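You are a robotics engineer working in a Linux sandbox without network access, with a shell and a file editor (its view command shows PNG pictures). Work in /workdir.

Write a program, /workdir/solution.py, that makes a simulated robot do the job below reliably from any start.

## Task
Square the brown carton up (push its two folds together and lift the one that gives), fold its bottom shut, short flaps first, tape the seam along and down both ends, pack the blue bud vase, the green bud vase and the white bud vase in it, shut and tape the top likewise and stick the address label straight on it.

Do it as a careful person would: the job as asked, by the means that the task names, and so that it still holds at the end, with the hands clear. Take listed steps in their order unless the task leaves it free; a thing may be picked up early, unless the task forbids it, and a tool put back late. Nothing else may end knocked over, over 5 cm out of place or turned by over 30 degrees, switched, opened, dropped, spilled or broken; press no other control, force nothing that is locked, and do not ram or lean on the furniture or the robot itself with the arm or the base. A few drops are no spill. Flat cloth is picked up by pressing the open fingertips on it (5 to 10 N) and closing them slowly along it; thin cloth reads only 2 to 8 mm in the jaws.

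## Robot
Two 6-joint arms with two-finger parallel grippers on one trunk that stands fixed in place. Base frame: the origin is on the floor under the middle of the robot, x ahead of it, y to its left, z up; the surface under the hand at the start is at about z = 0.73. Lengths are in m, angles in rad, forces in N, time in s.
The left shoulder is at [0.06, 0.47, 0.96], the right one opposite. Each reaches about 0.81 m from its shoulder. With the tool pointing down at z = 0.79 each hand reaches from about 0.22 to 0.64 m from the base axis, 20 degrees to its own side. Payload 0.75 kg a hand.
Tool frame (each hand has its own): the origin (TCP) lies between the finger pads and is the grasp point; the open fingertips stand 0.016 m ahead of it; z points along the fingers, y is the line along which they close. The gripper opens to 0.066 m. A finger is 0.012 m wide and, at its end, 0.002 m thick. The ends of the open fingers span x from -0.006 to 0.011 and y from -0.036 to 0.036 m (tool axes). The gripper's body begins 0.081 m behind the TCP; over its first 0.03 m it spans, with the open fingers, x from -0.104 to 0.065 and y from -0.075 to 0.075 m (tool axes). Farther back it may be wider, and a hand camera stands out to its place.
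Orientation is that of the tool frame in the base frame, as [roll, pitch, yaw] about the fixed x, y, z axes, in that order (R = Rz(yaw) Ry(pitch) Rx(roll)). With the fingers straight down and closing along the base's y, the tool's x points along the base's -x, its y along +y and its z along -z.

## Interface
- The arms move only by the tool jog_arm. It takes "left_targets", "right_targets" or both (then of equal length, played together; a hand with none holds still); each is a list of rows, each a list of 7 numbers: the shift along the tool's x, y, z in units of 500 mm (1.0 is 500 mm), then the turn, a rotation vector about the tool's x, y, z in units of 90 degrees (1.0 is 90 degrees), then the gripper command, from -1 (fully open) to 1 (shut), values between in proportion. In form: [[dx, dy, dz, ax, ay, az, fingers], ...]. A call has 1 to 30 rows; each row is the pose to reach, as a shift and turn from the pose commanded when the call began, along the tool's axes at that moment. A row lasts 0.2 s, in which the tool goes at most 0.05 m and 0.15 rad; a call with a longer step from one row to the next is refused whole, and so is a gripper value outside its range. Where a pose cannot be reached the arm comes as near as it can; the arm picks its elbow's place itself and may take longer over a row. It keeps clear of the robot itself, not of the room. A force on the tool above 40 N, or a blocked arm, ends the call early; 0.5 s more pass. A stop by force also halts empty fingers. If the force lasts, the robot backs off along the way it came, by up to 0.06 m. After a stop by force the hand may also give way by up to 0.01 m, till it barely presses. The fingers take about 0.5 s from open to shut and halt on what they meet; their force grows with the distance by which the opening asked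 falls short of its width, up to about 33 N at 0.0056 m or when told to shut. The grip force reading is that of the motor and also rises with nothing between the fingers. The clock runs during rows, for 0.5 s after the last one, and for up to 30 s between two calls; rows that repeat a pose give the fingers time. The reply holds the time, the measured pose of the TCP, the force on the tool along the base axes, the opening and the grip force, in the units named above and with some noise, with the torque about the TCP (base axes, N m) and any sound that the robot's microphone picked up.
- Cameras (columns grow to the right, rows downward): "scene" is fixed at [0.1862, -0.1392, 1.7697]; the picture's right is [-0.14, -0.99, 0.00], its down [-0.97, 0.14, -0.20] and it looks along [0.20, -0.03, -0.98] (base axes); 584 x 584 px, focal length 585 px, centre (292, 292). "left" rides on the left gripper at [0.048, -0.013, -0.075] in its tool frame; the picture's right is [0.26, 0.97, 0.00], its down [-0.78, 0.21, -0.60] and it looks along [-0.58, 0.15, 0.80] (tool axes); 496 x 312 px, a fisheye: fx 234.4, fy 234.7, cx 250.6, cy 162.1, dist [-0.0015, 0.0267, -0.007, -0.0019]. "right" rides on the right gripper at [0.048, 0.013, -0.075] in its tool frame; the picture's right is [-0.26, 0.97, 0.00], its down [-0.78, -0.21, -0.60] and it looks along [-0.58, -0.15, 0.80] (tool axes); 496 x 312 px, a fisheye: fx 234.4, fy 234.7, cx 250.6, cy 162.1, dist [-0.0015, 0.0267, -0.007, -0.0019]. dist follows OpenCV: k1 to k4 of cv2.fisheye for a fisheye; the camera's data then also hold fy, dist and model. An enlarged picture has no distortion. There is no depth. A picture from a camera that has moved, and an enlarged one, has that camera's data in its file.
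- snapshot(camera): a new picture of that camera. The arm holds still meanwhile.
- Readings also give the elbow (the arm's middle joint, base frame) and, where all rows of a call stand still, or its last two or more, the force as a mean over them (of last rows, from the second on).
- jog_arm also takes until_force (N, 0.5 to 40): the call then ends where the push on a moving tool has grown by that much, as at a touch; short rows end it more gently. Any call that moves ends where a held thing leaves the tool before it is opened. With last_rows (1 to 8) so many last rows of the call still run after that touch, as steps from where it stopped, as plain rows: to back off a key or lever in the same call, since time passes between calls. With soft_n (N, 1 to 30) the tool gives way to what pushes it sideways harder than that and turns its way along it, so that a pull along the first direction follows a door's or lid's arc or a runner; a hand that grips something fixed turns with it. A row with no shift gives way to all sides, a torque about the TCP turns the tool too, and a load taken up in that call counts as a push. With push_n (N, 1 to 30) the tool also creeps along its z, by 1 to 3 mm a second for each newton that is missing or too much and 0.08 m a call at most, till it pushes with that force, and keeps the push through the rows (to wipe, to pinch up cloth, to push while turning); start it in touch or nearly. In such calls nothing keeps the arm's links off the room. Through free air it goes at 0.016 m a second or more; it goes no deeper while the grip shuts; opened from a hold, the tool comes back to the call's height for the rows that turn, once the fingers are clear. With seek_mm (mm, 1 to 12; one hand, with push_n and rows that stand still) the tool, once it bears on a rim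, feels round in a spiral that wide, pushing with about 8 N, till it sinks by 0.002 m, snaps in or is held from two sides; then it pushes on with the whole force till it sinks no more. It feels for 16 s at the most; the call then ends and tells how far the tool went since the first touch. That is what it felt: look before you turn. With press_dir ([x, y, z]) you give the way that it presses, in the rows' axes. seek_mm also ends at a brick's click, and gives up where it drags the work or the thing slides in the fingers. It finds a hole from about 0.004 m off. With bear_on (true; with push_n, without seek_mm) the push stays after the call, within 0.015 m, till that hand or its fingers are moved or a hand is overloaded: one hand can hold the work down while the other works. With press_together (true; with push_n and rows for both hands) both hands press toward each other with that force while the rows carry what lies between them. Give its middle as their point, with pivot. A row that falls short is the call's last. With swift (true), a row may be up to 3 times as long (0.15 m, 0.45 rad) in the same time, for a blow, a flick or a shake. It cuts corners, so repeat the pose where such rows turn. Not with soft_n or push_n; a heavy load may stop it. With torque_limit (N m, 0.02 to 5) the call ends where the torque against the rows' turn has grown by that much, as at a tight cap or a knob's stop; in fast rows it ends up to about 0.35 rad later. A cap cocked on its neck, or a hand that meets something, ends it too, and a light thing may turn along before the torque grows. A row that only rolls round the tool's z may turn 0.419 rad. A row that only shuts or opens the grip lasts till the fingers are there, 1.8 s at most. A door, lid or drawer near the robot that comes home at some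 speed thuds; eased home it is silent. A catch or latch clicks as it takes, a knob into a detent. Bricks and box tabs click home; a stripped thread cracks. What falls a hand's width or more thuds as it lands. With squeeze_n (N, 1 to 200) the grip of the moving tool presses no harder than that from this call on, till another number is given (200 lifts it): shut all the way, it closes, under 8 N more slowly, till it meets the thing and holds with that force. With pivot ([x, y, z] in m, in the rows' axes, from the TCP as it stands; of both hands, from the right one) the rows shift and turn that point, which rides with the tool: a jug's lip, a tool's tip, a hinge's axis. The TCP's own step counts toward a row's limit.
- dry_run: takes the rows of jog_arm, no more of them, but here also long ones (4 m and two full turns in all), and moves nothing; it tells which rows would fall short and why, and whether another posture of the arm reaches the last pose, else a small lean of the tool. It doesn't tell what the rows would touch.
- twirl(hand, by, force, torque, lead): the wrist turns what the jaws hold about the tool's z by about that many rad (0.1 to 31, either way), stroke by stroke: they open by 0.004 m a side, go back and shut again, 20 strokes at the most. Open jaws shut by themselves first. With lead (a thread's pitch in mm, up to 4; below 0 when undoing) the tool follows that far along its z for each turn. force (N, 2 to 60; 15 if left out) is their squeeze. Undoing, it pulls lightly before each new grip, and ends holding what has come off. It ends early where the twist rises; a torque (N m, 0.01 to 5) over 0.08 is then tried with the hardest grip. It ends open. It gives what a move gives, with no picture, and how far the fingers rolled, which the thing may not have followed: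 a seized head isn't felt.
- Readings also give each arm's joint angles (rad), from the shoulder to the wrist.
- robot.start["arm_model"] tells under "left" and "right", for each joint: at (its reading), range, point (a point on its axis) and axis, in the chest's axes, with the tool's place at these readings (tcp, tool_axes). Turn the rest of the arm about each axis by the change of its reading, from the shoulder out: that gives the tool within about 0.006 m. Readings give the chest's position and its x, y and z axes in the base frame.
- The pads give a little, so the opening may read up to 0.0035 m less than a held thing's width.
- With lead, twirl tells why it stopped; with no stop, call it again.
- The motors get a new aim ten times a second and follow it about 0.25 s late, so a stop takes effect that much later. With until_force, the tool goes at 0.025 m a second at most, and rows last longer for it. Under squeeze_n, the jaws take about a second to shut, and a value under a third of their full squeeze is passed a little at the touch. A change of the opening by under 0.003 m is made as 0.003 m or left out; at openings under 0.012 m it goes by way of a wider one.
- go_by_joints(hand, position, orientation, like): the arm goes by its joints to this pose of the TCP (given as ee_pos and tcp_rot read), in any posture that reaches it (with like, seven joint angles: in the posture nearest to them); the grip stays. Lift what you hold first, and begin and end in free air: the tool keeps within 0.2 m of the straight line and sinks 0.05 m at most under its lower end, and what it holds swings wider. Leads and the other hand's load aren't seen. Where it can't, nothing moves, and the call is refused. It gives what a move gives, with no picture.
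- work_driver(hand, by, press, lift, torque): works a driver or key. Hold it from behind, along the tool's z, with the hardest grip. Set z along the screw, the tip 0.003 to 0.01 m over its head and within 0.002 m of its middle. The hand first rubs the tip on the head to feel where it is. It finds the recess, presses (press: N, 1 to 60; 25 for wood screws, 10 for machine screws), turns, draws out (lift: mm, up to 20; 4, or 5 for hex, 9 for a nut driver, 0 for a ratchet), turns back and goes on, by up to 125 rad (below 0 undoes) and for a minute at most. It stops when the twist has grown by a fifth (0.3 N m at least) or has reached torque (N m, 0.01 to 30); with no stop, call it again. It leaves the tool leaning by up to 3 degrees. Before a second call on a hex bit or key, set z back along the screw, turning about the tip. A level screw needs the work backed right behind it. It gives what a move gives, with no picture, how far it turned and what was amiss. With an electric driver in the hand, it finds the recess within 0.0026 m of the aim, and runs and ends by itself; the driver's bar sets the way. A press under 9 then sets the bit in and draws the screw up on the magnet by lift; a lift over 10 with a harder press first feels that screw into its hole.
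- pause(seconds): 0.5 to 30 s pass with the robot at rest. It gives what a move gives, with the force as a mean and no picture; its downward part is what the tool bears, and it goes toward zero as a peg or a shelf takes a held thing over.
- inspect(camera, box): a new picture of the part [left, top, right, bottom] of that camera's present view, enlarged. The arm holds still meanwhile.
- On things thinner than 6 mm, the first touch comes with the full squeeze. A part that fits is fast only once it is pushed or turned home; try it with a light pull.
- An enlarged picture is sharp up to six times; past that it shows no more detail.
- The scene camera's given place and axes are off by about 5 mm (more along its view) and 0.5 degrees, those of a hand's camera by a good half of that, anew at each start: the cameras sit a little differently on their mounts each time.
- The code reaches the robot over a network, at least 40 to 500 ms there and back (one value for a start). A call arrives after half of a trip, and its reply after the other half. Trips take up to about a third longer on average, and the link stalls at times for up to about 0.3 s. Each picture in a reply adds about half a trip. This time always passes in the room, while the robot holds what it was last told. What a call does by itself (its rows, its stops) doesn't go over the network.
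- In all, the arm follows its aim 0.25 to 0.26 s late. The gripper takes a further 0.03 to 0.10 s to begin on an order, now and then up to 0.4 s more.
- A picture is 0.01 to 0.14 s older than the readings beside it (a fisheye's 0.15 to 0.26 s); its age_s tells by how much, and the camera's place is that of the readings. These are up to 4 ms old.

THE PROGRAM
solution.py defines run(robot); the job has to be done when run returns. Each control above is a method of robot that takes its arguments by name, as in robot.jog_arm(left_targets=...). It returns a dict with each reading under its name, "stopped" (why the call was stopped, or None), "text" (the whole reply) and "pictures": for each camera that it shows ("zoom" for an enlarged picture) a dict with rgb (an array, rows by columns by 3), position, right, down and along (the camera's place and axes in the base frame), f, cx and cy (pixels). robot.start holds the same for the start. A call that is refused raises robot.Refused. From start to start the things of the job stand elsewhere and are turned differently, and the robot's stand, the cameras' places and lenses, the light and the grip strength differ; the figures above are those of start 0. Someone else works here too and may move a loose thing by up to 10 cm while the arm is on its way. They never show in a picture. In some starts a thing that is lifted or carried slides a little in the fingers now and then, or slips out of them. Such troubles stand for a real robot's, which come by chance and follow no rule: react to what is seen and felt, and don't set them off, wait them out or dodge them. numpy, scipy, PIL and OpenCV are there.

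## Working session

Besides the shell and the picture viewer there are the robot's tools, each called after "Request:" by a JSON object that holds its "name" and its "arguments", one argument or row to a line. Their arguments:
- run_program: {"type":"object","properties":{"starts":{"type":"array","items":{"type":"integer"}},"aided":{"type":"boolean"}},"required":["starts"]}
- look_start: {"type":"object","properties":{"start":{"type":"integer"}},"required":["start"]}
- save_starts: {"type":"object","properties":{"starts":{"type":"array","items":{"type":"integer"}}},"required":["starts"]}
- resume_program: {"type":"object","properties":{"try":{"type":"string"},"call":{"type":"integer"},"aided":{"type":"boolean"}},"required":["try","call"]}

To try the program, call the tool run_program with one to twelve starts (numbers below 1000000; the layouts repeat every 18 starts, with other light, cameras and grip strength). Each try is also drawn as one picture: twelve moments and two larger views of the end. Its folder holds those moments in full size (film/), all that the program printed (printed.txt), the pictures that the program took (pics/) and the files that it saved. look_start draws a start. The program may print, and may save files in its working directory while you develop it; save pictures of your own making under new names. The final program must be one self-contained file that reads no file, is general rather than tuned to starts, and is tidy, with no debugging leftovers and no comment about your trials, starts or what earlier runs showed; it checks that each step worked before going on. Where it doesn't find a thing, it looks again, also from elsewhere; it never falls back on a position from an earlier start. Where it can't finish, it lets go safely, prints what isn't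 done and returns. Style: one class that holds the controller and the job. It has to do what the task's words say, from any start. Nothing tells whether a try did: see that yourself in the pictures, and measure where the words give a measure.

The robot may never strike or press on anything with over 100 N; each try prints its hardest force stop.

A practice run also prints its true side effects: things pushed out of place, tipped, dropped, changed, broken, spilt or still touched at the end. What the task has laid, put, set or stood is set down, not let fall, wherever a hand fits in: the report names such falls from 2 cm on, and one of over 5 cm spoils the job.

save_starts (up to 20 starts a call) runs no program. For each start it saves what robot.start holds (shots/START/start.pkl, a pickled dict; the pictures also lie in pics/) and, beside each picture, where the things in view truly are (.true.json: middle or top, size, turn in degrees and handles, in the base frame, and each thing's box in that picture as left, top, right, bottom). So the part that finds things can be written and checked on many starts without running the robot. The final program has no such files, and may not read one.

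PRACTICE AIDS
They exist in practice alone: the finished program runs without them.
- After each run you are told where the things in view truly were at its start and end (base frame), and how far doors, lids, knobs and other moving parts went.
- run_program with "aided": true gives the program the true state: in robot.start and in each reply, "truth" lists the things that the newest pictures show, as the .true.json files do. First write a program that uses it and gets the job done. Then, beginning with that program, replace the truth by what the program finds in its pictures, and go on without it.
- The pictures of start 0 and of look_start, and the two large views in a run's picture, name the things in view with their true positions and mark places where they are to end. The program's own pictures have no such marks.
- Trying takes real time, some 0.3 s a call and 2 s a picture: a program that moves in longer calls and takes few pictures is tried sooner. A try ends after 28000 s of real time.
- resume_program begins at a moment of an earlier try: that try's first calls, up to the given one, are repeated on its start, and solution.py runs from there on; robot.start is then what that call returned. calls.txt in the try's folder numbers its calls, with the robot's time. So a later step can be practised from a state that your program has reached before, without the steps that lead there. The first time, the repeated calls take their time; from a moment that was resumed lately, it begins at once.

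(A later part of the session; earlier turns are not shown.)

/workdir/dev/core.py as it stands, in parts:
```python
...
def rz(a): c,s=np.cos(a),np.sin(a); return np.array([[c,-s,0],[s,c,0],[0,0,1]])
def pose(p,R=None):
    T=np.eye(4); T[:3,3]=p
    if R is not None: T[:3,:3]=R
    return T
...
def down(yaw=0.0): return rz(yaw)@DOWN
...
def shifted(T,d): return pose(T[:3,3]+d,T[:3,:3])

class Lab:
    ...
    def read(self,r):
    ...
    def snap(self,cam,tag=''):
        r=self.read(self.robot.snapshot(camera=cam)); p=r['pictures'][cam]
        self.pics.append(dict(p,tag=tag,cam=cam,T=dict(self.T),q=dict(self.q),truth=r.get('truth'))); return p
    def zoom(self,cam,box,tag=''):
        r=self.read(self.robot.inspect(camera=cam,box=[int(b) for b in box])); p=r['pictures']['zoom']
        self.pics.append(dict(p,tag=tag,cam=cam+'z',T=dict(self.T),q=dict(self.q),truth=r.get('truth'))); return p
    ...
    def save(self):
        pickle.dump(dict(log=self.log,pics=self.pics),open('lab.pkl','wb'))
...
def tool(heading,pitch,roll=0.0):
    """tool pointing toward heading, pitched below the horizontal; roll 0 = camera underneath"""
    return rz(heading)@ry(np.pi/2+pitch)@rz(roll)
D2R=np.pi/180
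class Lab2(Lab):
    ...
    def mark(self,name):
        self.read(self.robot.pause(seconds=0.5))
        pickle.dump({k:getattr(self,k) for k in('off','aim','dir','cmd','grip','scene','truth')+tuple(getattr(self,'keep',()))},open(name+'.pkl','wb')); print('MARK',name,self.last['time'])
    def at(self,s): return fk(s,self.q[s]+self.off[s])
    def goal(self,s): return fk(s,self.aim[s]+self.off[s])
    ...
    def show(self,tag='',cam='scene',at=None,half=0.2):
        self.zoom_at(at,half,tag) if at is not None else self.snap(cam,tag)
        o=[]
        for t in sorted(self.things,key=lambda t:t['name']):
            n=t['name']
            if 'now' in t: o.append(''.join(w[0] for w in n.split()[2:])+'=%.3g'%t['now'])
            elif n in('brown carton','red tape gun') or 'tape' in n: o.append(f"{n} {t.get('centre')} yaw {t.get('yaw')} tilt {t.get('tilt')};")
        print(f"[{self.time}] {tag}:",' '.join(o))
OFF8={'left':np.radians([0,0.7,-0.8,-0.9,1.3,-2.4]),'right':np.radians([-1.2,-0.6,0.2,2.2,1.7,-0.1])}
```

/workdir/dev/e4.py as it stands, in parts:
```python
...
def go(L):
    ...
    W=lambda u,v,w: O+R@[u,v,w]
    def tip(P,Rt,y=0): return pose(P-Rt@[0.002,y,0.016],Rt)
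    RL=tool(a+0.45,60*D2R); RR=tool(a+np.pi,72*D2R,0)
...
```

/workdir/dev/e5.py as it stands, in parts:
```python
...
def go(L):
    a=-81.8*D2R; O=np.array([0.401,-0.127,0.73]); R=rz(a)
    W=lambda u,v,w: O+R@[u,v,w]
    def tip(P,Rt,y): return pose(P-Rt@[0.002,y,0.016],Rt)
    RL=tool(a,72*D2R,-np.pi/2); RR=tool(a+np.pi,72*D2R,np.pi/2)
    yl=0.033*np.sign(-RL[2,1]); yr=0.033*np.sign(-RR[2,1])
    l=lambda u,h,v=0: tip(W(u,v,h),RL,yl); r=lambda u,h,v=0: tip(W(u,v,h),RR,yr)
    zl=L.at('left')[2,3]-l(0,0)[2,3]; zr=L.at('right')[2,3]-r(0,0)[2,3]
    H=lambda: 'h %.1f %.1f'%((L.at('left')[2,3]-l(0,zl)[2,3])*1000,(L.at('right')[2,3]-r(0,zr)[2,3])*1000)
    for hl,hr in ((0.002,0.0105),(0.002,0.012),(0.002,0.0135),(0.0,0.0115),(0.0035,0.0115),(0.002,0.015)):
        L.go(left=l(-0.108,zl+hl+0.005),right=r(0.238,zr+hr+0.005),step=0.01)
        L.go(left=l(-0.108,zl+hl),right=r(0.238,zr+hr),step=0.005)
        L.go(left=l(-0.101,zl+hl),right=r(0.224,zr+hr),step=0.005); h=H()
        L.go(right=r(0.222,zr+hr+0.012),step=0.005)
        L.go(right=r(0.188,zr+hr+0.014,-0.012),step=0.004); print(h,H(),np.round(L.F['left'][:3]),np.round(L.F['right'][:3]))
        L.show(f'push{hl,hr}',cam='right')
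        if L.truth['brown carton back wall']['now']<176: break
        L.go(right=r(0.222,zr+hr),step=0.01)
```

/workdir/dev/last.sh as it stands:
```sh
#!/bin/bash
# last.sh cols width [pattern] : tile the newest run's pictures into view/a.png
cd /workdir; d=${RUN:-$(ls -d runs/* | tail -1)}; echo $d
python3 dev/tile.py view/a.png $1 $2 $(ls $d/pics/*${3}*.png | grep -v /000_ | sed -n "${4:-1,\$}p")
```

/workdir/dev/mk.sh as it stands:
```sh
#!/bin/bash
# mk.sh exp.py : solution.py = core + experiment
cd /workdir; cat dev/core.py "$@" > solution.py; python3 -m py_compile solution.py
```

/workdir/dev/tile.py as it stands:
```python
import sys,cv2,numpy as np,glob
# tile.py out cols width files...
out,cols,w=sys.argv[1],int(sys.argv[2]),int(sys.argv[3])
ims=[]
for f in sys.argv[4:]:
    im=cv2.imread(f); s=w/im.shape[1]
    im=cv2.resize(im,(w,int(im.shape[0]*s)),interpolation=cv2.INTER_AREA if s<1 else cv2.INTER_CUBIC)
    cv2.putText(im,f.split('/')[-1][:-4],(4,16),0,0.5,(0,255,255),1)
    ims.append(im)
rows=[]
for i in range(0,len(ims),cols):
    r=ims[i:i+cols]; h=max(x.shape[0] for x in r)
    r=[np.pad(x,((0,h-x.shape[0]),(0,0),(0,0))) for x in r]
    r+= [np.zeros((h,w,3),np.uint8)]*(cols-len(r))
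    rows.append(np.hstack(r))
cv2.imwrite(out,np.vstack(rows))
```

Request:
{"name": "run_program", "arguments": {
  "starts": [8],
  "aided": true
}}

```text
start 8: the program ran to its end; ended at 28 s after 26 calls; force stops 1, the hardest at 40 N; side effects: none; picture: runs/014_start8/film.png
truly, at the start (base frame, m): brown carton middle [0.401, -0.127, 0.732], turned -82.0 degrees; bud vase middle [0.348, 0.215, 0.777], turned 75.0 degrees; brown carton inside top [0.359, -0.133, 0.798], turned -82.0 degrees; bud vase middle [0.331, 0.12, 0.777], turned 75.0 degrees; bud vase middle [0.42, 0.15, 0.777], turned 75.0 degrees; address label middle [0.538, 0.106, 0.805], turned -89.0 degrees; brown carton left wall middle [0.396, -0.092, 0.738], turned to 2.0 degrees (shut 90.0, open 0.0); brown carton front bottom flap middle [0.321, -0.138, 0.732], turned to 0.0 degrees (shut 90.0, open 0.0); brown carton left bottom flap middle [0.319, -0.103, 0.738], turned to 0.0 degrees (shut 90.0, open 0.0); brown carton back wall middle [0.42, -0.255, 0.74], turned to 178.0 degrees (shut 90.0, open 0.0); brown carton back bottom flap middle [0.339, -0.267, 0.74], turned to 0.0 degrees (shut 90.0, open 0.0); brown carton left top flap middle [0.473, -0.081, 0.738], turned to 0.0 degrees (shut 90.0, open 0.0); brown carton front top flap middle [0.482, -0.115, 0.732], turned to 0.0 degrees (shut 90.0, open 0.0); vase board middle [0.377, 0.157, 0.736], turned -105.0 degrees; brown carton back top flap middle [0.5, -0.244, 0.74], turned to 0.0 degrees (shut 90.0, open 0.0); label feeder middle [0.57, 0.106, 0.767], turned -89.0 degrees
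truly, at the end (base frame, m): brown carton middle [0.41, -0.124, 0.732], turned -77.0 degrees; bud vase middle [0.348, 0.215, 0.777], turned 75.0 degrees; brown carton inside top [0.369, -0.133, 0.799], turned -77.0 degrees; bud vase middle [0.331, 0.12, 0.777], turned 75.0 degrees; bud vase middle [0.42, 0.15, 0.777], turned 75.0 degrees; address label middle [0.538, 0.106, 0.805], turned -89.0 degrees; brown carton left wall middle [0.402, -0.09, 0.738], turned to 2.0 degrees (shut 90.0, open 0.0); brown carton left top flap middle [0.478, -0.073, 0.738], turned to 0.1 degrees (shut 90.0, open 0.0); brown carton left bottom flap middle [0.327, -0.107, 0.738], turned to 0.1 degrees (shut 90.0, open 0.0); brown carton front top flap middle [0.489, -0.107, 0.732], turned to -0.1 degrees (shut 90.0, open 0.0); brown carton front bottom flap middle [0.33, -0.142, 0.732], turned to -0.1 degrees (shut 90.0, open 0.0); brown carton back wall middle [0.438, -0.251, 0.74], turned to 178.0 degrees (shut 90.0, open 0.0); vase board middle [0.377, 0.157, 0.736], turned -105.0 degrees; brown carton back bottom flap middle [0.359, -0.269, 0.74], turned to 0.3 degrees (shut 90.0, open 0.0); red tape gun middle [0.424, -0.506, 0.759], turned 9.0 degrees; brown carton back top flap middle [0.517, -0.233, 0.74], turned to 0.3 degrees (shut 90.0, open 0.0)
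truly, parts that move: brown carton left wall turns from 90 (shut) to 0 (open) degrees: 2 at the start, 2 to 2 on the way, 2 at the end; brown carton front bottom flap turns from 90 (shut) to 0 (open) degrees: 0 at the start, -0.1 to 0 on the way, -0.1 at the end; brown carton left bottom flap turns from 90 (shut) to 0 (open) degrees: 0 at the start, 0 to 0.1 on the way, 0.1 at the end; brown carton back wall turns from 90 (shut) to 0 (open) degrees: 178 at the start, 178 to 178 on the way, 178 at the end; brown carton back bottom flap turns from 90 (shut) to 0 (open) degrees: 0 at the start, 0 to 0.3 on the way, 0.3 at the end; brown carton left top flap turns from 90 (shut) to 0 (open) degrees: 0 at the start, 0 to 0.1 on the way, 0.1 at the end; brown carton front top flap turns from 90 (shut) to 0 (open) degrees: 0 at the start, -0.1 to 0 on the way, -0.1 at the end; brown carton back top flap turns from 90 (shut) to 0 (open) degrees: 0 at the start, 0 to 0.3 on the way, 0.3 at the end
ve [-116.    -0.4   18.3] [247.3  -0.8  19.7] [-6.  7.  5.] [ 4. -0.  5.]
table [-111.4    1.3   -2.1] [243.9  -3.8   3.1] [-10.  12.  10.] [-10.  -6.  22.]
MARK down 6.4
up [-101.4    0.3   -2. ] [243.7  -4.6   3.5] [-10.  13.   5.] [ 5. -0. -9.]
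touch [-101.2    0.6   -1.8] [232.9  -3.6   3.9] [-9. 13.  6.] [10. -4. -7.]
[9.0] : brown carton [0.401, -0.126, 0.732] yaw -82.0 tilt 0; bbf=0 btf=0 bw=178 fbf=0 ftf=0 lbf=0 ltf=0 lw=2 rbf=-0 rw=2
lift [-101.8    1.3   -1.5] [231.1  -2.6  15.6] [-7. 14.  9.] [  3. -14.  -9.]
[10.7] : brown carton [0.402, -0.126, 0.735] yaw -81.0 tilt 2; bbf=0 btf=0 bw=178 fbf=0 ftf=0 lbf=0 ltf=0 lw=2 rbf=-0 rw=2
12.0 [-101.8    1.3   -1.6] [230.7  -2.5  21.9] [-9. 13.  9.] [ 3. -9. -8.]
[11.8] : brown carton [0.402, -0.125, 0.737] yaw -82.0 tilt 3; bbf=0 btf=0 bw=178 fbf=0 ftf=0 lbf=0 ltf=0 lw=2 rbf=-0 rw=2
20.0 [-102.2    1.1   -2.7] [227.8   0.1  41.1] [-8. 14.  9.] [ -3. -14.  -7.]
[13.0] : brown carton [0.402, -0.125, 0.743] yaw -81.0 tilt 6; bbf=0 btf=0 bw=178 fbf=0 ftf=0 lbf=0 ltf=0 lw=2 rbf=-0 rw=2
29.999999999999996 [-101.8    1.1   -2.2] [225.    1.   59.5] [-7. 13. 11.] [  0. -17.  -5.]
[14.5] : brown carton [0.403, -0.124, 0.749] yaw -81.0 tilt 10; bbf=0 btf=0 bw=178 fbf=0 ftf=0 lbf=0 ltf=0 lw=2 rbf=-0 rw=2
45.0 [-102.6    1.6   -2.4] [218.1   6.1  86.8] [-8. 15. 12.] [  1. -27.  -2.]
[16.4] : brown carton [0.404, -0.121, 0.757] yaw -80.0 tilt 15; bbf=0 btf=0 bw=178 fbf=0 ftf=0 lbf=0 ltf=0 lw=2 rbf=-0 rw=2
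59.99999999999999 [-103.1    2.7   -2.4] [211.8  13.2 107.3] [-6. 13. 11.] [  5. -36.  -1.]
[18.3] : brown carton [0.406, -0.119, 0.763] yaw -79.0 tilt 18; bbf=0 btf=0 bw=178 fbf=0 ftf=0 lbf=0 ltf=0 lw=2 rbf=-0 rw=2
   >> ['stops so far: 1, the hardest at 40 N', 'stopped in row 4 (right hand): the force on the tool passed its limit at 40 N (the readings are from after the stop); the commanded pose is now the measured one']
75.0 [-103.4    2.5   -1.6] [211.6  18.8 113.9] [-3.  3.  1.] [4. 0. 3.]
[19.7] : brown carton [0.41, -0.124, 0.735] yaw -77.0 tilt 1; bbf=0.3 btf=0.3 bw=178 fbf=-0.1 ftf=-0.1 lbf=0.1 ltf=0.1 lw=2 rbf=-0.4 rw=2
MARK open 20.9
   >> ['stops so far: 1, the hardest at 40 N']
free [-103.7    2.4   -1.7] [226.8   0.7 126.8] [-3.  2. -1.] [15.  3. -5.]
[22.1] : brown carton [0.41, -0.124, 0.732] yaw -77.0 tilt 0; bbf=0.3 bw=178 fbf=-0.1 ftf=-0.1 lbf=0.1 ltf=0.1 lw=2 rbf=0 rw=2
[27.8] : brown carton [0.41, -0.124, 0.732] yaw -77.0 tilt 0; bbf=0.3 bw=178 fbf=-0.1 ftf=-0.1 lbf=0.1 ltf=0.1 lw=2 rbf=0 rw=2
```

```bash
cd /workdir && head -5 runs/014_start8/calls.txt; cat > dev/e8.py <<'EOF'
def run(robot):
    L=Lab2(robot,OFF8,'/workdir/runs/014_start8/down.pkl')
    try: go(L)
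    finally: L.save()
def go(L):
    a=-81.8*D2R; O=np.array([0.401,-0.127,0.73]); R=rz(a)
    W=lambda u,v,w: O+R@[u,v,w]
    def tip(P,Rt): return pose(P-Rt@[0.002,0,0.016],Rt)
    RL=tool(a,56*D2R,-np.pi/2); RR=tool(a+np.pi,84*D2R,np.pi/2)
    l=lambda u,h,v=0: tip(W(u,v,h),RL); r=lambda u,h,v=0: tip(W(u,v,h),RR)
    def H(s):
        T=L.at(s); return np.round(R.T@(T[:3,3]+T[:3,:3]@[0.002,0,0.016]-O)*1000,1)
    def rep(t): print(t,H('left'),H('right'),np.round(L.F['left'][:3]),np.round(L.F['right'][:3]))
    zl,zr=H('left')[2]/1000,H('right')[2]/1000
    L.go(left=l(-0.110,zl+0.004),right=r(0.244,zr+0.008),step=0.005); rep('up')
    L.go(left=l(-0.101,zl-0.002),right=r(0.240,zr+0.004),step=0.005); rep('up')
    L.go(right=r(0.228,zr+0.004),step=0.004); rep('touch'); L.zoom('right',[150,60,350,200]); L.zoom('left',[150,60,350,200])
    L.go(right=r(0.222,zr+0.016),step=0.004); rep('lift'); L.show(cam='right')
    for u in (0.212,0.205,0.198):
        L.go(right=r(u,zr+0.018,(u-0.222)*0.3),step=0.004); rep(u); L.show(cam='right')
        if L.truth['brown carton back wall']['now']<176: break
    else: return
    for t in (20,30,45,60,75):
        t*=D2R
        L.go(right=r(0.1+0.13*np.cos(t)-0.012*np.cos(t),zr+0.13*np.sin(t)-0.012*np.sin(t)),step=0.006); rep(round(t/D2R)); L.show(at=W(0.05,0,0.05),half=0.25)
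    L.mark('open')
    L.go(right=r(0.23,zr+0.12),step=0.01); rep('free'); L.show(at=W(0.05,0,0.05),half=0.25)
    L.read(L.robot.pause(seconds=5)); L.show(at=W(0.05,0,0.05),half=0.25)
EOF
dev/mk.sh dev/e8.py
```

```text
1 2.2 s jog_arm
2 3.5 s jog_arm
3 5.3 s jog_arm
4 6.4 s pause
5 7.6 s jog_arm
```

Request:
{"name": "resume_program", "arguments": {
  "try": "014_start8",
  "call": 4,
  "aided": true
}}

```text
start 8: the program ran to its end; ended at 15 s after 13 calls; force stops 0; side effects: parcel is still touched; parcel back is still touched; parcel left is still touched; picture: runs/015_start8/film.png
truly, at the start (base frame, m): brown carton middle [0.401, -0.127, 0.732], turned -82.0 degrees; bud vase middle [0.348, 0.215, 0.777], turned 75.0 degrees; brown carton inside top [0.359, -0.133, 0.798], turned -82.0 degrees; bud vase middle [0.331, 0.12, 0.777], turned 75.0 degrees; bud vase middle [0.42, 0.15, 0.777], turned 75.0 degrees; address label middle [0.538, 0.106, 0.805], turned -89.0 degrees; brown carton left wall middle [0.396, -0.092, 0.738], turned to 2.0 degrees (shut 90.0, open 0.0); brown carton front bottom flap middle [0.321, -0.138, 0.732], turned to 0.0 degrees (shut 90.0, open 0.0); brown carton left bottom flap middle [0.319, -0.103, 0.738], turned to 0.0 degrees (shut 90.0, open 0.0); brown carton back wall middle [0.42, -0.255, 0.74], turned to 178.0 degrees (shut 90.0, open 0.0); brown carton back bottom flap middle [0.339, -0.267, 0.74], turned to 0.0 degrees (shut 90.0, open 0.0); brown carton left top flap middle [0.473, -0.081, 0.738], turned to 0.0 degrees (shut 90.0, open 0.0); brown carton front top flap middle [0.482, -0.115, 0.732], turned to 0.0 degrees (shut 90.0, open 0.0); vase board middle [0.377, 0.157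, 0.736], turned -105.0 degrees; brown carton back top flap middle [0.5, -0.244, 0.74], turned to 0.0 degrees (shut 90.0, open 0.0); label feeder middle [0.57, 0.106, 0.767], turned -89.0 degrees
truly, at the end (base frame, m): brown carton middle [0.4, -0.125, 0.736], turned -83.0 degrees; bud vase middle [0.348, 0.215, 0.777], turned 75.0 degrees; brown carton inside top [0.358, -0.128, 0.803], turned -83.0 degrees; bud vase middle [0.331, 0.12, 0.777], turned 75.0 degrees; bud vase middle [0.42, 0.15, 0.777], turned 75.0 degrees; address label middle [0.538, 0.106, 0.805], turned -89.0 degrees; brown carton left wall middle [0.396, -0.09, 0.741], turned to 2.0 degrees (shut 90.0, open 0.0); brown carton left top flap middle [0.473, -0.08, 0.741], turned to 0.0 degrees (shut 90.0, open 0.0); brown carton back wall middle [0.417, -0.254, 0.75], turned to 178.0 degrees (shut 90.0, open 0.0); brown carton right bottom flap middle [0.344, -0.299, 0.745], turned to -0.0 degrees (shut 90.0, open 0.0); brown carton left bottom flap middle [0.319, -0.1, 0.741], turned to 0.0 degrees (shut 90.0, open 0.0); brown carton back top flap middle [0.497, -0.243, 0.75], turned to 0.0 degrees (shut 90.0, open 0.0); brown carton front top flap middle [0.481, -0.115, 0.736], turned to 0.0 degrees (shut 90.0, open 0.0); brown carton back bottom flap middle [0.336, -0.264, 0.749], turned to 0.0 degrees (shut 90.0, open 0.0); brown carton front bottom flap middle [0.32, -0.136, 0.736], turned to 0.0 degrees (shut 90.0, open 0.0); red tape gun middle [0.424, -0.506, 0.759], turned 9.0 degrees
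truly, parts that move: brown carton left wall turns from 90 (shut) to 0 (open) degrees: 2 at the start, 2 to 2 on the way, 2 at the end; brown carton front bottom flap turns from 90 (shut) to 0 (open) degrees: 0 at the start, 0 to 0 on the way, 0 at the end; brown carton left bottom flap turns from 90 (shut) to 0 (open) degrees: 0 at the start, 0 to 0 on the way, 0 at the end; brown carton back wall turns from 90 (shut) to 0 (open) degrees: 178 at the start, 178 to 178 on the way, 178 at the end; brown carton back bottom flap turns from 90 (shut) to 0 (open) degrees: 0 at the start, 0 to 0 on the way, 0 at the end; brown carton left top flap turns from 90 (shut) to 0 (open) degrees: 0 at the start, 0 to 0 on the way, 0 at the end; brown carton front top flap turns from 90 (shut) to 0 (open) degrees: 0 at the start, 0 to 0 on the way, 0 at the end; brown carton back top flap turns from 90 (shut) to 0 (open) degrees: 0 at the start, 0 to 0 on the way, 0 at the end
up [-110.     0.3   -0.8] [244.2  -5.9   5.9] [ 10. -12.  -8.] [-2.  0. -9.]
up [-101.     2.8   -1.4] [241.3  -2.9   3.2] [-10.  13.   7.] [-11.  -4.   6.]
touch [-100.3    3.4   -1.5] [235.3  -0.7   4. ] [-9. 14.  8.] [-11.  -8.   5.]
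lift [-100.1    3.7   -1.2] [234.2   0.5  16.3] [-10.  14.  10.] [  3. -10.  -8.]
[11.5] : brown carton [0.401, -0.127, 0.735] yaw -82.0 tilt 2; bbf=0 btf=0 bw=178 fbf=0 ftf=0 lbf=0 ltf=0 lw=2 rbf=-0 red tape gun [0.424, -0.506, 0.759] yaw 9.0 tilt 0;
0.212 [-100.7    2.9   -2.5] [233.5  -3.   18.1] [-8. 16. 11.] [ 15. -14.  -7.]
[12.8] : brown carton [0.4, -0.127, 0.736] yaw -82.0 tilt 2; bbf=0 btf=0 bw=178 fbf=0 ftf=0 lbf=0 ltf=0 lw=2 rbf=-0 red tape gun [0.424, -0.506, 0.759] yaw 9.0 tilt 0;
0.205 [-101.5    3.6   -2.7] [232.3  -4.3  17.8] [-9. 16. 14.] [ 17. -18.  -6.]
[13.9] : brown carton [0.4, -0.126, 0.736] yaw -83.0 tilt 2; bbf=0 btf=0 bw=178 fbf=0 ftf=0 lbf=0 ltf=0 lw=2 rbf=-0 red tape gun [0.424, -0.506, 0.759] yaw 9.0 tilt 0;
0.198 [-101.2    5.    -1. ] [231.5  -4.8  17.3] [-9. 17. 15.] [ 17. -24.  -6.]
[15.0] : brown carton [0.4, -0.125, 0.736] yaw -83.0 tilt 2; bbf=0 btf=0 bw=178 fbf=0 ftf=0 lbf=0 ltf=0 lw=2 rbf=-0 red tape gun [0.424, -0.506, 0.759] yaw 9.0 tilt 0;
```

```bash
cd /workdir && ls runs/015_start8/pics/*.png; dev/last.sh 2 584 zoom
```

```text
runs/015_start8/pics/009_zoom.png
runs/015_start8/pics/010_zoom.png
runs/015_start8/pics/013_right.png
runs/015_start8/pics/015_right.png
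runs/015_start8/pics/017_right.png
runs/015_start8/pics/019_right.png
runs/015_start8
```

View /workdir/view/a.png

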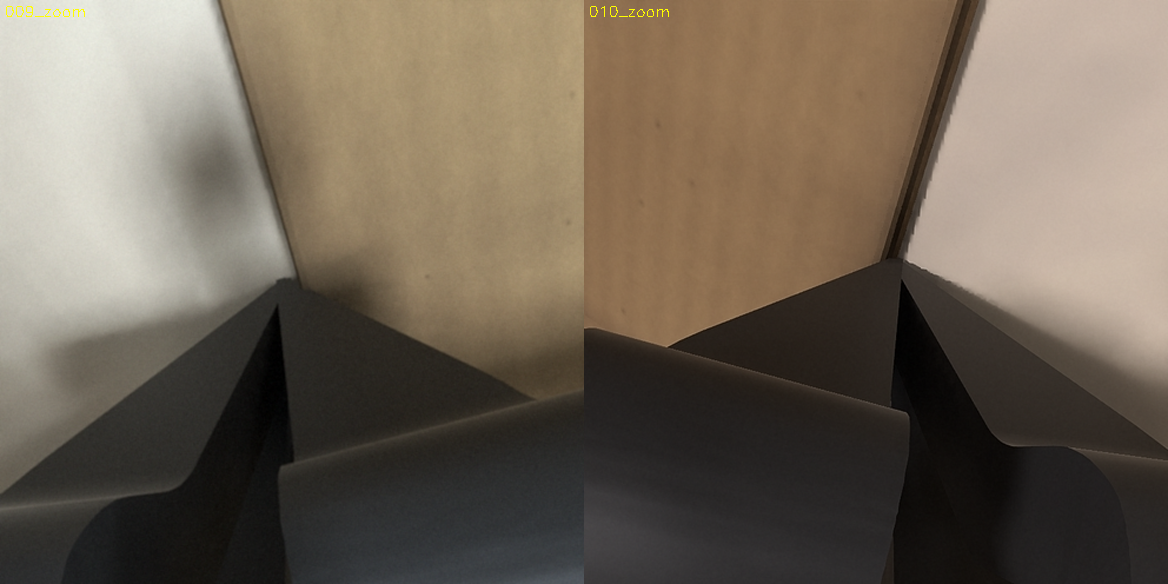

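```bash
cd /workdir
cat > dev/e9.py <<'EOF'
def run(robot):
    L=Lab2(robot,OFF8,'/workdir/runs/014_start8/down.pkl')
    try: go(L)
    finally: L.save()
def go(L):
    a=-81.8*D2R; O=np.array([0.401,-0.127,0.73]); R=rz(a)
    W=lambda u,v,w: O+R@[u,v,w]
    def tip(P,Rt): return pose(P-Rt@[0.002,0,0.016],Rt)
    RL=tool(a,56*D2R,-np.pi/2); RR=tool(a+np.pi,60*D2R,np.pi/2)
    l=lambda u,h,v=0: tip(W(u,v,h),RL); r=lambda u,h,v=0: tip(W(u,v,h),RR)
    def H(s):
        T=L.at(s); return np.round(R.T@(T[:3,3]+T[:3,:3]@[0.002,0,0.016]-O)*1000,1)
    def rep(t): print(t,H('left'),H('right'),np.round(L.F['left'][:3]),np.round(L.F['right'][:3]))
    L.go(left=l(-0.110,0.01),right=r(0.240,0.015),step=0.005); rep('up')
    L.go(left=l(-0.108,-0.004),right=r(0.238,-0.001),step=0.005); rep('table')
    zl,zr=H('left')[2]/1000,H('right')[2]/1000
    for hl,hr in ((0.001,0.006),(0.001,0.008),(0.001,0.004),(-0.002,0.006),(0.003,0.006),(0.001,0.010),(-0.002,0.008)):
        L.go(left=l(-0.108,zl+hl+0.008),right=r(0.24,zr+hr+0.008),step=0.01)
        L.go(left=l(-0.105,zl+hl),right=r(0.236,zr+hr),step=0.005)
        L.go(left=l(-0.099,zl+hl),right=r(0.222,zr+hr),step=0.005); h=(H('left')[2]-zl*1000,H('right')[2]-zr*1000)
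        L.go(right=r(0.222,zr+hr+0.012),step=0.005)
        for u in (0.215,0.209,0.203,0.197):
            L.go(right=r(u,zr+hr+0.013,(u-0.222)*0.3),step=0.004); L.snap('right')
            if L.truth['brown carton back wall']['now']<176: break
        print(hl,hr,np.round(h,1),u,L.truth['brown carton back wall']['now'],L.truth['brown carton']['centre'],L.truth['brown carton']['yaw']); rep('')
        L.go(right=r(0.226,zr+hr),step=0.01)
EOF
dev/mk.sh dev/e9.py
```

```text
(no output)
```

Request:
{"name": "resume_program", "arguments": {
  "try": "014_start8",
  "call": 4,
  "aided": true
}}

```text
start 8: the program ran to its end; ended at 80 s after 93 calls; force stops 0; side effects: parcel is still touched; picture: runs/016_start8/film.png
truly, at the start (base frame, m): brown carton middle [0.401, -0.127, 0.732], turned -82.0 degrees; bud vase middle [0.348, 0.215, 0.777], turned 75.0 degrees; brown carton inside top [0.359, -0.133, 0.798], turned -82.0 degrees; bud vase middle [0.331, 0.12, 0.777], turned 75.0 degrees; bud vase middle [0.42, 0.15, 0.777], turned 75.0 degrees; address label middle [0.538, 0.106, 0.805], turned -89.0 degrees; brown carton left wall middle [0.396, -0.092, 0.738], turned to 2.0 degrees (shut 90.0, open 0.0); brown carton front bottom flap middle [0.321, -0.138, 0.732], turned to 0.0 degrees (shut 90.0, open 0.0); brown carton left bottom flap middle [0.319, -0.103, 0.738], turned to 0.0 degrees (shut 90.0, open 0.0); brown carton back wall middle [0.42, -0.255, 0.74], turned to 178.0 degrees (shut 90.0, open 0.0); brown carton back bottom flap middle [0.339, -0.267, 0.74], turned to 0.0 degrees (shut 90.0, open 0.0); brown carton left top flap middle [0.473, -0.081, 0.738], turned to 0.0 degrees (shut 90.0, open 0.0);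 brown carton front top flap middle [0.482, -0.115, 0.732], turned to 0.0 degrees (shut 90.0, open 0.0); vase board middle [0.377, 0.157, 0.736], turned -105.0 degrees; brown carton back top flap middle [0.5, -0.244, 0.74], turned to 0.0 degrees (shut 90.0, open 0.0); label feeder middle [0.57, 0.106, 0.767], turned -89.0 degrees
truly, at the end (base frame, m): brown carton middle [0.401, -0.13, 0.732], turned -82.0 degrees; bud vase middle [0.348, 0.215, 0.777], turned 75.0 degrees; brown carton inside top [0.36, -0.136, 0.798], turned -82.0 degrees; bud vase middle [0.331, 0.12, 0.777], turned 75.0 degrees; bud vase middle [0.42, 0.15, 0.777], turned 75.0 degrees; address label middle [0.538, 0.106, 0.805], turned -89.0 degrees; brown carton right wall middle [0.425, -0.293, 0.734], turned to 2.0 degrees (shut 90.0, open 0.0); brown carton left wall middle [0.396, -0.095, 0.738], turned to 2.0 degrees (shut 90.0, open 0.0); brown carton back wall middle [0.42, -0.258, 0.74], turned to 178.0 degrees (shut 90.0, open 0.0); brown carton left top flap middle [0.473, -0.084, 0.738], turned to 0.0 degrees (shut 90.0, open 0.0); brown carton right bottom flap middle [0.349, -0.304, 0.734], turned to -0.0 degrees (shut 90.0, open 0.0); brown carton left bottom flap middle [0.32, -0.106, 0.738], turned to 0.0 degrees (shut 90.0, open 0.0); brown carton back top flap middle [0.501, -0.247, 0.74], turned to 0.0 degrees (shut 90.0, open 0.0); brown carton back bottom flap middle [0.34, -0.27, 0.74], turned to 0.0 degrees (shut 90.0, open 0.0); brown carton front top flap middle [0.482, -0.118, 0.732], turned to 0.0 degrees (shut 90.0, open 0.0); brown carton front bottom flap middle [0.321, -0.142, 0.732], turned to 0.0 degrees (shut 90.0, open 0.0)
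truly, parts that move: brown carton left wall turns from 90 (shut) to 0 (open) degrees: 2 at the start, 2 to 2 on the way, 2 at the end; brown carton front bottom flap turns from 90 (shut) to 0 (open) degrees: 0 at the start, 0 to 0 on the way, 0 at the end; brown carton left bottom flap turns from 90 (shut) to 0 (open) degrees: 0 at the start, 0 to 0 on the way, 0 at the end; brown carton back wall turns from 90 (shut) to 0 (open) degrees: 178 at the start, 178 to 178 on the way, 178 at the end; brown carton back bottom flap turns from 90 (shut) to 0 (open) degrees: 0 at the start, 0 to 0 on the way, 0 at the end; brown carton left top flap turns from 90 (shut) to 0 (open) degrees: 0 at the start, 0 to 0 on the way, 0 at the end; brown carton front top flap turns from 90 (shut) to 0 (open) degrees: 0 at the start, 0 to 0 on the way, 0 at the end; brown carton back top flap turns from 90 (shut) to 0 (open) degrees: 0 at the start, 0 to 0 on the way, 0 at the end
up [-112.    -0.2    5.2] [238.4   0.9  17.1] [ 10. -12.  -8.] [-14.   3.  11.]
table [-107.9    1.8   -1.9] [235.4  10.5  14.9] [-10.  10.   9.] [-14.   3.  29.]
0.001 0.006 [1.2 4.5] 0.197 178.0 [0.401, -0.129, 0.732] -82.0
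 [-98.6   1.7  -0. ] [196.5  -9.   30.2] [-6.  8.  4.] [14.  1. -8.]
0.001 0.008 [2.5 5.5] 0.197 178.0 [0.401, -0.129, 0.732] -82.0
 [-98.   -1.5   0.6] [197.9 -10.3  32.9] [-7.  7.  4.] [14.  0. -8.]
0.001 0.004 [2.2 3.3] 0.197 178.0 [0.401, -0.13, 0.732] -82.0
 [-98.6   1.1   0.3] [196.8 -10.1  28.3] [-7.  8.  4.] [13.  1. -8.]
-0.002 0.006 [-0.4  3.7] 0.197 178.0 [0.401, -0.13, 0.732] -82.0
 [-98.1   2.2  -1.3] [197.9  -9.1  31.2] [-5.  8.  6.] [13.  1. -8.]
0.003 0.006 [2.5 2.2] 0.197 178.0 [0.401, -0.13, 0.732] -82.0
 [-98.5  -0.1   1. ] [197.2  -9.2  31.2] [-6.  8.  5.] [14.  1. -8.]
0.001 0.01 [1.4 7.7] 0.197 178.0 [0.401, -0.13, 0.732] -82.0
 [-98.6   0.2   0.5] [198.1  -9.5  34.7] [-6.  8.  5.] [14.  0. -8.]
-0.002 0.008 [0.1 7.2] 0.197 178.0 [0.401, -0.13, 0.732] -82.0
 [-98.3   1.   -1.5] [198.4  -9.6  33.5] [-6.  9.  4.] [14.  1. -7.]
```

```bash
cd /workdir && python3 - <<'EOF'
s=open('dev/e9.py').read()
s=s.replace("def tip(P,Rt): return pose(P-Rt@[0.002,0,0.016],Rt)","def tip(P,Rt,y=0): return pose(P-Rt@[0.002,y,0.016],Rt)")
s=s.replace("RR=tool(a+np.pi,60*D2R,np.pi/2)","RR=tool(a+np.pi,72*D2R,np.pi/2); yr=0.033*np.sign(-RR[2,1])").replace("tip(W(u,v,h),RR)","tip(W(u,v,h),RR,yr)")
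s=s.replace("T[:3,:3]@[0.002,0,0.016]-O","T[:3,:3]@[0.002,0 if s=='left' else yr,0.016]-O")
s=s.replace("L.go(left=l(-0.110,0.01),right=r(0.240,0.015),step=0.005); rep('up')","L.go(right=shifted(L.goal('right'),[0,0,0.04]));L.go(left=l(-0.110,0.01),right=r(0.240,0.03),step=0.01,grips=dict(right=-1)); rep('up')")
s=s.replace("zl,zr=H('left')[2]/1000,H('right')[2]/1000","zl,zr=H('left')[2]/1000,H('right')[2]/1000; L.keep=['zl','zr']; L.zl,L.zr=zl,zr; L.mark('down')")
s=s.replace("((0.001,0.006),(0.001,0.008),(0.001,0.004),(-0.002,0.006),(0.003,0.006),(0.001,0.010),(-0.002,0.008))","((0.001,0.0105),(0.001,0.012),(0.001,0.009),(-0.002,0.0105),(0.003,0.0105),(0.001,0.0135),(0.001,0.0075))")
open('dev/e9.py','w').write(s)
EOF
dev/mk.sh dev/e9.py
```

```text
(no output)
```

Request:
{"name": "resume_program", "arguments": {
  "try": "014_start8",
  "call": 4,
  "aided": true
}}

```text
start 8: the program ran to its end; ended at 71 s after 75 calls; force stops 0; side effects: parcel is still touched; parcel right is still touched; picture: runs/017_start8/film.png
truly, at the start (base frame, m): brown carton middle [0.401, -0.127, 0.732], turned -82.0 degrees; bud vase middle [0.348, 0.215, 0.777], turned 75.0 degrees; brown carton inside top [0.359, -0.133, 0.798], turned -82.0 degrees; bud vase middle [0.331, 0.12, 0.777], turned 75.0 degrees; bud vase middle [0.42, 0.15, 0.777], turned 75.0 degrees; address label middle [0.538, 0.106, 0.805], turned -89.0 degrees; brown carton left wall middle [0.396, -0.092, 0.738], turned to 2.0 degrees (shut 90.0, open 0.0); brown carton front bottom flap middle [0.321, -0.138, 0.732], turned to 0.0 degrees (shut 90.0, open 0.0); brown carton left bottom flap middle [0.319, -0.103, 0.738], turned to 0.0 degrees (shut 90.0, open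 0.0); brown carton back wall middle [0.42, -0.255, 0.74], turned to 178.0 degrees (shut 90.0, open 0.0); brown carton back bottom flap middle [0.339, -0.267, 0.74], turned to 0.0 degrees (shut 90.0, open 0.0); brown carton left top flap middle [0.473, -0.081, 0.738], turned to 0.0 degrees (shut 90.0, open 0.0); brown carton front top flap middle [0.482, -0.115, 0.732], turned to 0.0 degrees (shut 90.0, open 0.0); vase board middle [0.377, 0.157, 0.736], turned -105.0 degrees; brown carton back top flap middle [0.5, -0.244, 0.74], turned to 0.0 degrees (shut 90.0, open 0.0); label feeder middle [0.57, 0.106, 0.767], turned -89.0 degrees
truly, at the end (base frame, m): brown carton middle [0.408, -0.124, 0.732], turned -81.0 degrees; bud vase middle [0.348, 0.215, 0.777], turned 75.0 degrees; brown carton inside top [0.367, -0.13, 0.799], turned -81.0 degrees; bud vase middle [0.331, 0.12, 0.777], turned 75.0 degrees; bud vase middle [0.42, 0.15, 0.777], turned 75.0 degrees; address label middle [0.538, 0.106, 0.805], turned -89.0 degrees; brown carton left wall middle [0.402, -0.089, 0.738], turned to 2.0 degrees (shut 90.0, open 0.0); brown carton back wall middle [0.429, -0.252, 0.74], turned to 178.0 degrees (shut 90.0, open 0.0); brown carton left bottom flap middle [0.326, -0.101, 0.738], turned to 0.0 degrees (shut 90.0, open 0.0); brown carton back bottom flap middle [0.348, -0.265, 0.741], turned to 0.0 degrees (shut 90.0, open 0.0); brown carton left top flap middle [0.479, -0.077, 0.738], turned to 0.0 degrees (shut 90.0, open 0.0); brown carton back top flap middle [0.509, -0.239, 0.74], turned to 0.0 degrees (shut 90.0, open 0.0); brown carton front bottom flap middle [0.328, -0.137, 0.732], turned to 0.2 degrees (shut 90.0, open 0.0); brown carton front top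 flap middle [0.488, -0.111, 0.732], turned to 0.2 degrees (shut 90.0, open 0.0); red tape gun middle [0.424, -0.506, 0.759], turned 9.0 degrees; vase board middle [0.377, 0.157, 0.736], turned -105.0 degrees
truly, parts that move: brown carton left wall turns from 90 (shut) to 0 (open) degrees: 2 at the start, 2 to 7 on the way, 2 at the end; brown carton front bottom flap turns from 90 (shut) to 0 (open) degrees: 0 at the start, 0 to 0.2 on the way, 0.2 at the end; brown carton left bottom flap turns from 90 (shut) to 0 (open) degrees: 0 at the start, 0 to 0 on the way, 0 at the end; brown carton back wall turns from 90 (shut) to 0 (open) degrees: 178 at the start, 173 to 178 on the way, 178 at the end; brown carton back bottom flap turns from 90 (shut) to 0 (open) degrees: 0 at the start, 0 to 0 on the way, 0 at the end; brown carton left top flap turns from 90 (shut) to 0 (open) degrees: 0 at the start, 0 to 0 on the way, 0 at the end; brown carton front top flap turns from 90 (shut) to 0 (open) degrees: 0 at the start, 0 to 0.2 on the way, 0.2 at the end; brown carton back top flap turns from 90 (shut) to 0 (open) degrees: 0 at the start, 0 to 0 on the way, 0 at the end
up [-111.9    0.8    4.4] [240.6  -4.   26.8] [ 11. -12.  -9.] [-4. -1.  5.]
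table [-109.2    3.8   -2.5] [238.5  -3.3   3.2] [-8. 11. 10.] [-4. -4. 21.]
MARK down 12.0
0.001 0.0105 [0.9 8.1] 0.209 173.1 [0.402, -0.125, 0.732] -82.0
 [-101.6    1.    -1.3] [227.3  -2.5  22.5] [-9. 17. 10.] [ 17. -13.  -7.]
0.001 0.012 [1.7 9.9] 0.203 173.0 [0.403, -0.124, 0.732] -82.0
 [-102.4    3.8   -1.6] [226.9  -3.3  24.8] [-10.  18.  11.] [ 16. -16.  -5.]
0.001 0.009 [0.5 8.1] 0.209 173.4 [0.404, -0.125, 0.732] -82.0
 [-101.8    2.4   -1.4] [227.3  -2.2  21.4] [-8. 14. 11.] [ 16. -12.  -7.]
-0.002 0.0105 [1.4 8.1] 0.209 173.1 [0.404, -0.125, 0.732] -82.0
 [-102.     4.7   -1.6] [227.6  -3.5  22.6] [-9. 16. 12.] [ 16. -12.  -6.]
0.003 0.0105 [2.8 8.5] 0.215 175.3 [0.405, -0.125, 0.733] -82.0
 [-101.6    1.1    0.7] [227.9  -1.4  23.5] [-10.  16.   9.] [16. -8. -7.]
0.001 0.0135 [ 0.  11.2] 0.197 178.0 [0.405, -0.122, 0.735] -83.0
 [-104.2    2.    -2.1] [224.6  -3.3  26.4] [-10.  21.  14.] [ 18. -21.  -5.]
0.001 0.0075 [1.5 5.6] 0.197 178.0 [0.407, -0.123, 0.735] -82.0
 [-102.9    2.5   -1.8] [226.2  -4.8  19.6] [-7. 18. 13.] [ 18. -22.  -6.]
```

```bash
cd /workdir
grep -n pause runs/017_start8/calls.txt | head; cat > dev/e10.py <<'EOF'
def run(robot):
    L=Lab2(robot,OFF8,'/workdir/runs/017_start8/down.pkl')
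    try: go(L)
    finally: L.save()
def go(L):
    a=-81.8*D2R; O=np.array([0.401,-0.127,0.73]); R=rz(a)
    W=lambda u,v,w: O+R@[u,v,w]
    def tip(P,Rt,y=0): return pose(P-Rt@[0.002,y,0.016],Rt)
    RL=tool(a,56*D2R,-np.pi/2); RR=tool(a+np.pi,72*D2R,np.pi/2); yr=0.033*np.sign(-RR[2,1])
    l=lambda u,h,v=0: tip(W(u,v,h),RL); r=lambda u,h,v=0: tip(W(u,v,h),RR,yr)
    def H(s):
        T=L.at(s); return np.round(R.T@(T[:3,3]+T[:3,:3]@[0.002,0 if s=='left' else yr,0.016]-O)*1000,1)
    def rep(t): print(t,H('left'),H('right'),np.round(L.F['left'][:3]),np.round(L.F['right'][:3]))
    zl,zr=L.zl,L.zr; hl,hr=0.003,0.0105
    L.go(left=l(-0.108,zl+hl+0.008),right=r(0.24,zr+hr+0.008),step=0.01)
    L.go(left=l(-0.105,zl+hl),right=r(0.236,zr+hr),step=0.005)
    L.go(left=l(-0.099,zl+hl),right=r(0.222,zr+hr),step=0.005); rep('touch')
    L.go(right=r(0.222,zr+hr+0.012),step=0.005)
    L.go(right=r(0.205,zr+hr+0.013,-0.005),step=0.004); rep('push')
    def arc(t):
        d=np.interp(t,[8,20,45,70,90],[0.023,0.014,0.009,0.006,0.005]); t*=D2R
        return r(0.0985+(0.13-d)*np.cos(t),zr+0.0035+(0.13-d)*np.sin(t),-0.003*np.cos(t))
    t0=8
    for t in (25,45,70,90,110):
        L.go(right=[arc(x) for x in np.linspace(t0,t,6)[1:]],step=0.01); t0=t; rep(t); L.show(at=W(0.05,0,0.05),half=0.25)
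        if t==70: L.go(left=l(-0.17,0.14),step=0.02); L.mark('t70')
    L.go(right=[arc(100),shifted(arc(95),[0,0,0.04])],step=0.01); rep('free'); L.show(at=W(0.05,0,0.05),half=0.25)
    L.read(L.robot.pause(seconds=5)); L.show(at=W(0.05,0,0.05),half=0.25)
    L.mark('square')
EOF
dev/mk.sh dev/e10.py
```

```text
4:4 6.4 s pause
8:8 12.0 s pause
```

Request:
{"name": "resume_program", "arguments": {
  "try": "017_start8",
  "call": 8,
  "aided": true
}}

```text
start 8: the program ran to its end; ended at 40 s after 22 calls; force stops 0; side effects: none; picture: runs/018_start8/film.png
truly, at the start (base frame, m): brown carton middle [0.401, -0.127, 0.732], turned -82.0 degrees; bud vase middle [0.348, 0.215, 0.777], turned 75.0 degrees; brown carton inside top [0.359, -0.133, 0.798], turned -82.0 degrees; bud vase middle [0.331, 0.12, 0.777], turned 75.0 degrees; bud vase middle [0.42, 0.15, 0.777], turned 75.0 degrees; address label middle [0.538, 0.106, 0.805], turned -89.0 degrees; brown carton left wall middle [0.396, -0.092, 0.738], turned to 2.0 degrees (shut 90.0, open 0.0); brown carton front bottom flap middle [0.321, -0.138, 0.732], turned to 0.0 degrees (shut 90.0, open 0.0); brown carton left bottom flap middle [0.319, -0.103, 0.738], turned to 0.0 degrees (shut 90.0, open 0.0); brown carton back wall middle [0.42, -0.255, 0.74], turned to 178.0 degrees (shut 90.0, open 0.0); brown carton back bottom flap middle [0.339, -0.267, 0.74], turned to 0.0 degrees (shut 90.0, open 0.0); brown carton left top flap middle [0.473, -0.081, 0.738], turned to 0.0 degrees (shut 90.0, open 0.0); brown carton front top flap middle [0.482, -0.115, 0.732], turned to 0.0 degrees (shut 90.0, open 0.0); vase board middle [0.377, 0.157, 0.736], turned -105.0 degrees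; brown carton back top flap middle [0.5, -0.244, 0.74], turned to 0.0 degrees (shut 90.0, open 0.0); label feeder middle [0.57, 0.106, 0.767], turned -89.0 degrees
truly, at the end (base frame, m): brown carton middle [0.392, -0.035, 0.739], turned -82.0 degrees; bud vase middle [0.348, 0.215, 0.777], turned 75.0 degrees; brown carton inside top [0.351, -0.045, 0.805], turned -82.0 degrees; bud vase middle [0.331, 0.12, 0.777], turned 75.0 degrees; bud vase middle [0.42, 0.15, 0.777], turned 75.0 degrees; address label middle [0.538, 0.106, 0.805], turned -89.0 degrees; brown carton left wall middle [0.387, 0.003, 0.769], turned to 21.8 degrees (shut 90.0, open 0.0); brown carton back wall middle [0.409, -0.157, 0.782], turned to 158.2 degrees (shut 90.0, open 0.0); brown carton left bottom flap middle [0.311, -0.007, 0.769], turned to 0.0 degrees (shut 90.0, open 0.0); brown carton left top flap middle [0.464, 0.014, 0.769], turned to 0.1 degrees (shut 90.0, open 0.0); brown carton back top flap middle [0.49, -0.147, 0.782], turned to 0.0 degrees (shut 90.0, open 0.0); brown carton back bottom flap middle [0.328, -0.168, 0.782], turned to 0.0 degrees (shut 90.0, open 0.0); vase board middle [0.377, 0.157, 0.736], turned -105.0 degrees; brown carton front bottom flap middle [0.312, -0.046, 0.739], turned to 0.1 degrees (shut 90.0, open 0.0); brown carton front top flap middle [0.473, -0.024, 0.739], turned to 0.0 degrees (shut 90.0, open 0.0); label feeder middle [0.57, 0.106, 0.767], turned -89.0 degrees
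truly, parts that move: brown carton left wall turns from 90 (shut) to 0 (open) degrees: 2 at the start, 2 to 69.2 on the way, 21.8 at the end; brown carton front bottom flap turns from 90 (shut) to 0 (open) degrees: 0 at the start, 0 to 0.1 on the way, 0.1 at the end; brown carton left bottom flap turns from 90 (shut) to 0 (open) degrees: 0 at the start, 0 to 0 on the way, 0 at the end; brown carton back wall turns from 90 (shut) to 0 (open) degrees: 178 at the start, 110.8 to 178 on the way, 158.2 at the end; brown carton back bottom flap turns from 90 (shut) to 0 (open) degrees: 0 at the start, 0 to 0 on the way, 0 at the end; brown carton left top flap turns from 90 (shut) to 0 (open) degrees: 0 at the start, 0 to 0.1 on the way, 0.1 at the end; brown carton front top flap turns from 90 (shut) to 0 (open) degrees: 0 at the start, 0 to 0.1 on the way, 0 at the end; brown carton back top flap turns from 90 (shut) to 0 (open) degrees: 0 at the start, 0 to 0 on the way, 0 at the end
touch [-101.4    1.     0.7] [229.1  -0.7  11.7] [-10.  16.   8.] [-11. -10.   6.]
push [-102.1    2.1    0.2] [226.8  -1.7  22.2] [-10.  18.  12.] [ 17. -17.  -6.]
25 [-102.1    2.1    0.2] [220.   -1.3  52.4] [-8. 16.  9.] [ -2. -12.  -7.]
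[19.7] : brown carton [0.402, -0.125, 0.732] yaw -82.0 tilt 0; bbf=0 btf=0 bw=159 fbf=0 ftf=0 lbf=0 ltf=0 lw=20.6 red tape gun [0.424, -0.506, 0.759] yaw 9.0 tilt 0;
45 [-103.3    2.8   -1.7] [195.9  -0.2  91.4] [-6. 13.  7.] [  0. -10.  -3.]
[21.4] : brown carton [0.403, -0.124, 0.732] yaw -81.0 tilt 0; bbf=0 btf=0 bw=139 fbf=0 ftf=0 lbf=0 ltf=0 lw=41.1 rbf=-0
70 [-102.7    3.2   -1.1] [145.8   2.1 127.6] [-7. 14.  9.] [-5. -6. -2.]
[24.1] : brown carton [0.404, -0.125, 0.732] yaw -81.0 tilt 0; bbf=0 btf=0 bw=111 ftf=0.1 lbf=0 ltf=0 lw=69.2 rbf=-0 rtf=-0 rw=69.2
MARK t70 27.4
90 [-172.2   -0.3  136.3] [ 98.9   0.8 128.7] [ 8. -9. -6.] [-12.  -8.  -1.]
[29.0] : brown carton [0.392, -0.035, 0.739] yaw -82.0 tilt 4; bbf=0 btf=0 bw=158 fbf=0.1 ftf=0 lbf=0 ltf=0.1 lw=21.8
110 [-172.7   -0.7  136.1] [ 56.2   0.4 123.2] [ 8. -8. -5.] [-12. -10.   1.]
[30.7] : brown carton [0.392, -0.035, 0.739] yaw -82.0 tilt 4; bbf=0 btf=0 bw=158 fbf=0.1 ftf=0 lbf=0 ltf=0.1 lw=21.8
free [-173.2    0.3  136.1] [ 87.7  -0.2 166.7] [ 7. -7. -5.] [-0. -2. -9.]
[33.0] : brown carton [0.392, -0.035, 0.739] yaw -82.0 tilt 4; bbf=0 btf=0 bw=158 fbf=0.1 ftf=0 lbf=0 ltf=0.1 lw=21.8
[38.7] : brown carton [0.392, -0.035, 0.739] yaw -82.0 tilt 4; bbf=0 btf=0 bw=158 fbf=0.1 ftf=0 lbf=0 ltf=0.1 lw=21.8
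MARK square 39.9
```

```bash
cd /workdir
python3 - <<'EOF'
s=open('dev/e10.py').read()
s=s.replace("RL=tool(a,56*D2R,-np.pi/2)","RL=tool(a,46*D2R,-np.pi/2)").replace("hl,hr=0.003,0.0105","hl,hr=0.001,0.0095")
s=s.replace("l=lambda u,h,v=0:","l=lambda u,h,v=0.015:").replace("r=lambda u,h,v=0: tip(W(u,v,h)","r=lambda u,h,v=0: tip(W(u,v+0.015,h)")
s=s[:s.index("    t0=8")]+'''    t0=8
    for t in (45,70,90,105,120,135):
        L.go(right=[arc(x) for x in np.linspace(t0,t,6)[1:]],step=0.01); t0=t; rep(t); L.show(at=W(0.05,0,0.05),half=0.25)
        if t==90: L.go(left=[l(-0.11,0.03),l(-0.22,0.14)],step=0.02); L.mark('t90')
    L.go(right=[arc(x) for x in np.linspace(t0,90,6)[1:]]+[shifted(arc(90),[0,0,0.04])],step=0.01); rep('free'); L.show(at=W(0.05,0,0.05),half=0.25)
    L.read(L.robot.pause(seconds=5)); L.show(at=W(0.05,0,0.05),half=0.25)
    L.mark('square')
'''
open('dev/e10.py','w').write(s)
EOF
dev/mk.sh dev/e10.py
```

```text
(no output)
```

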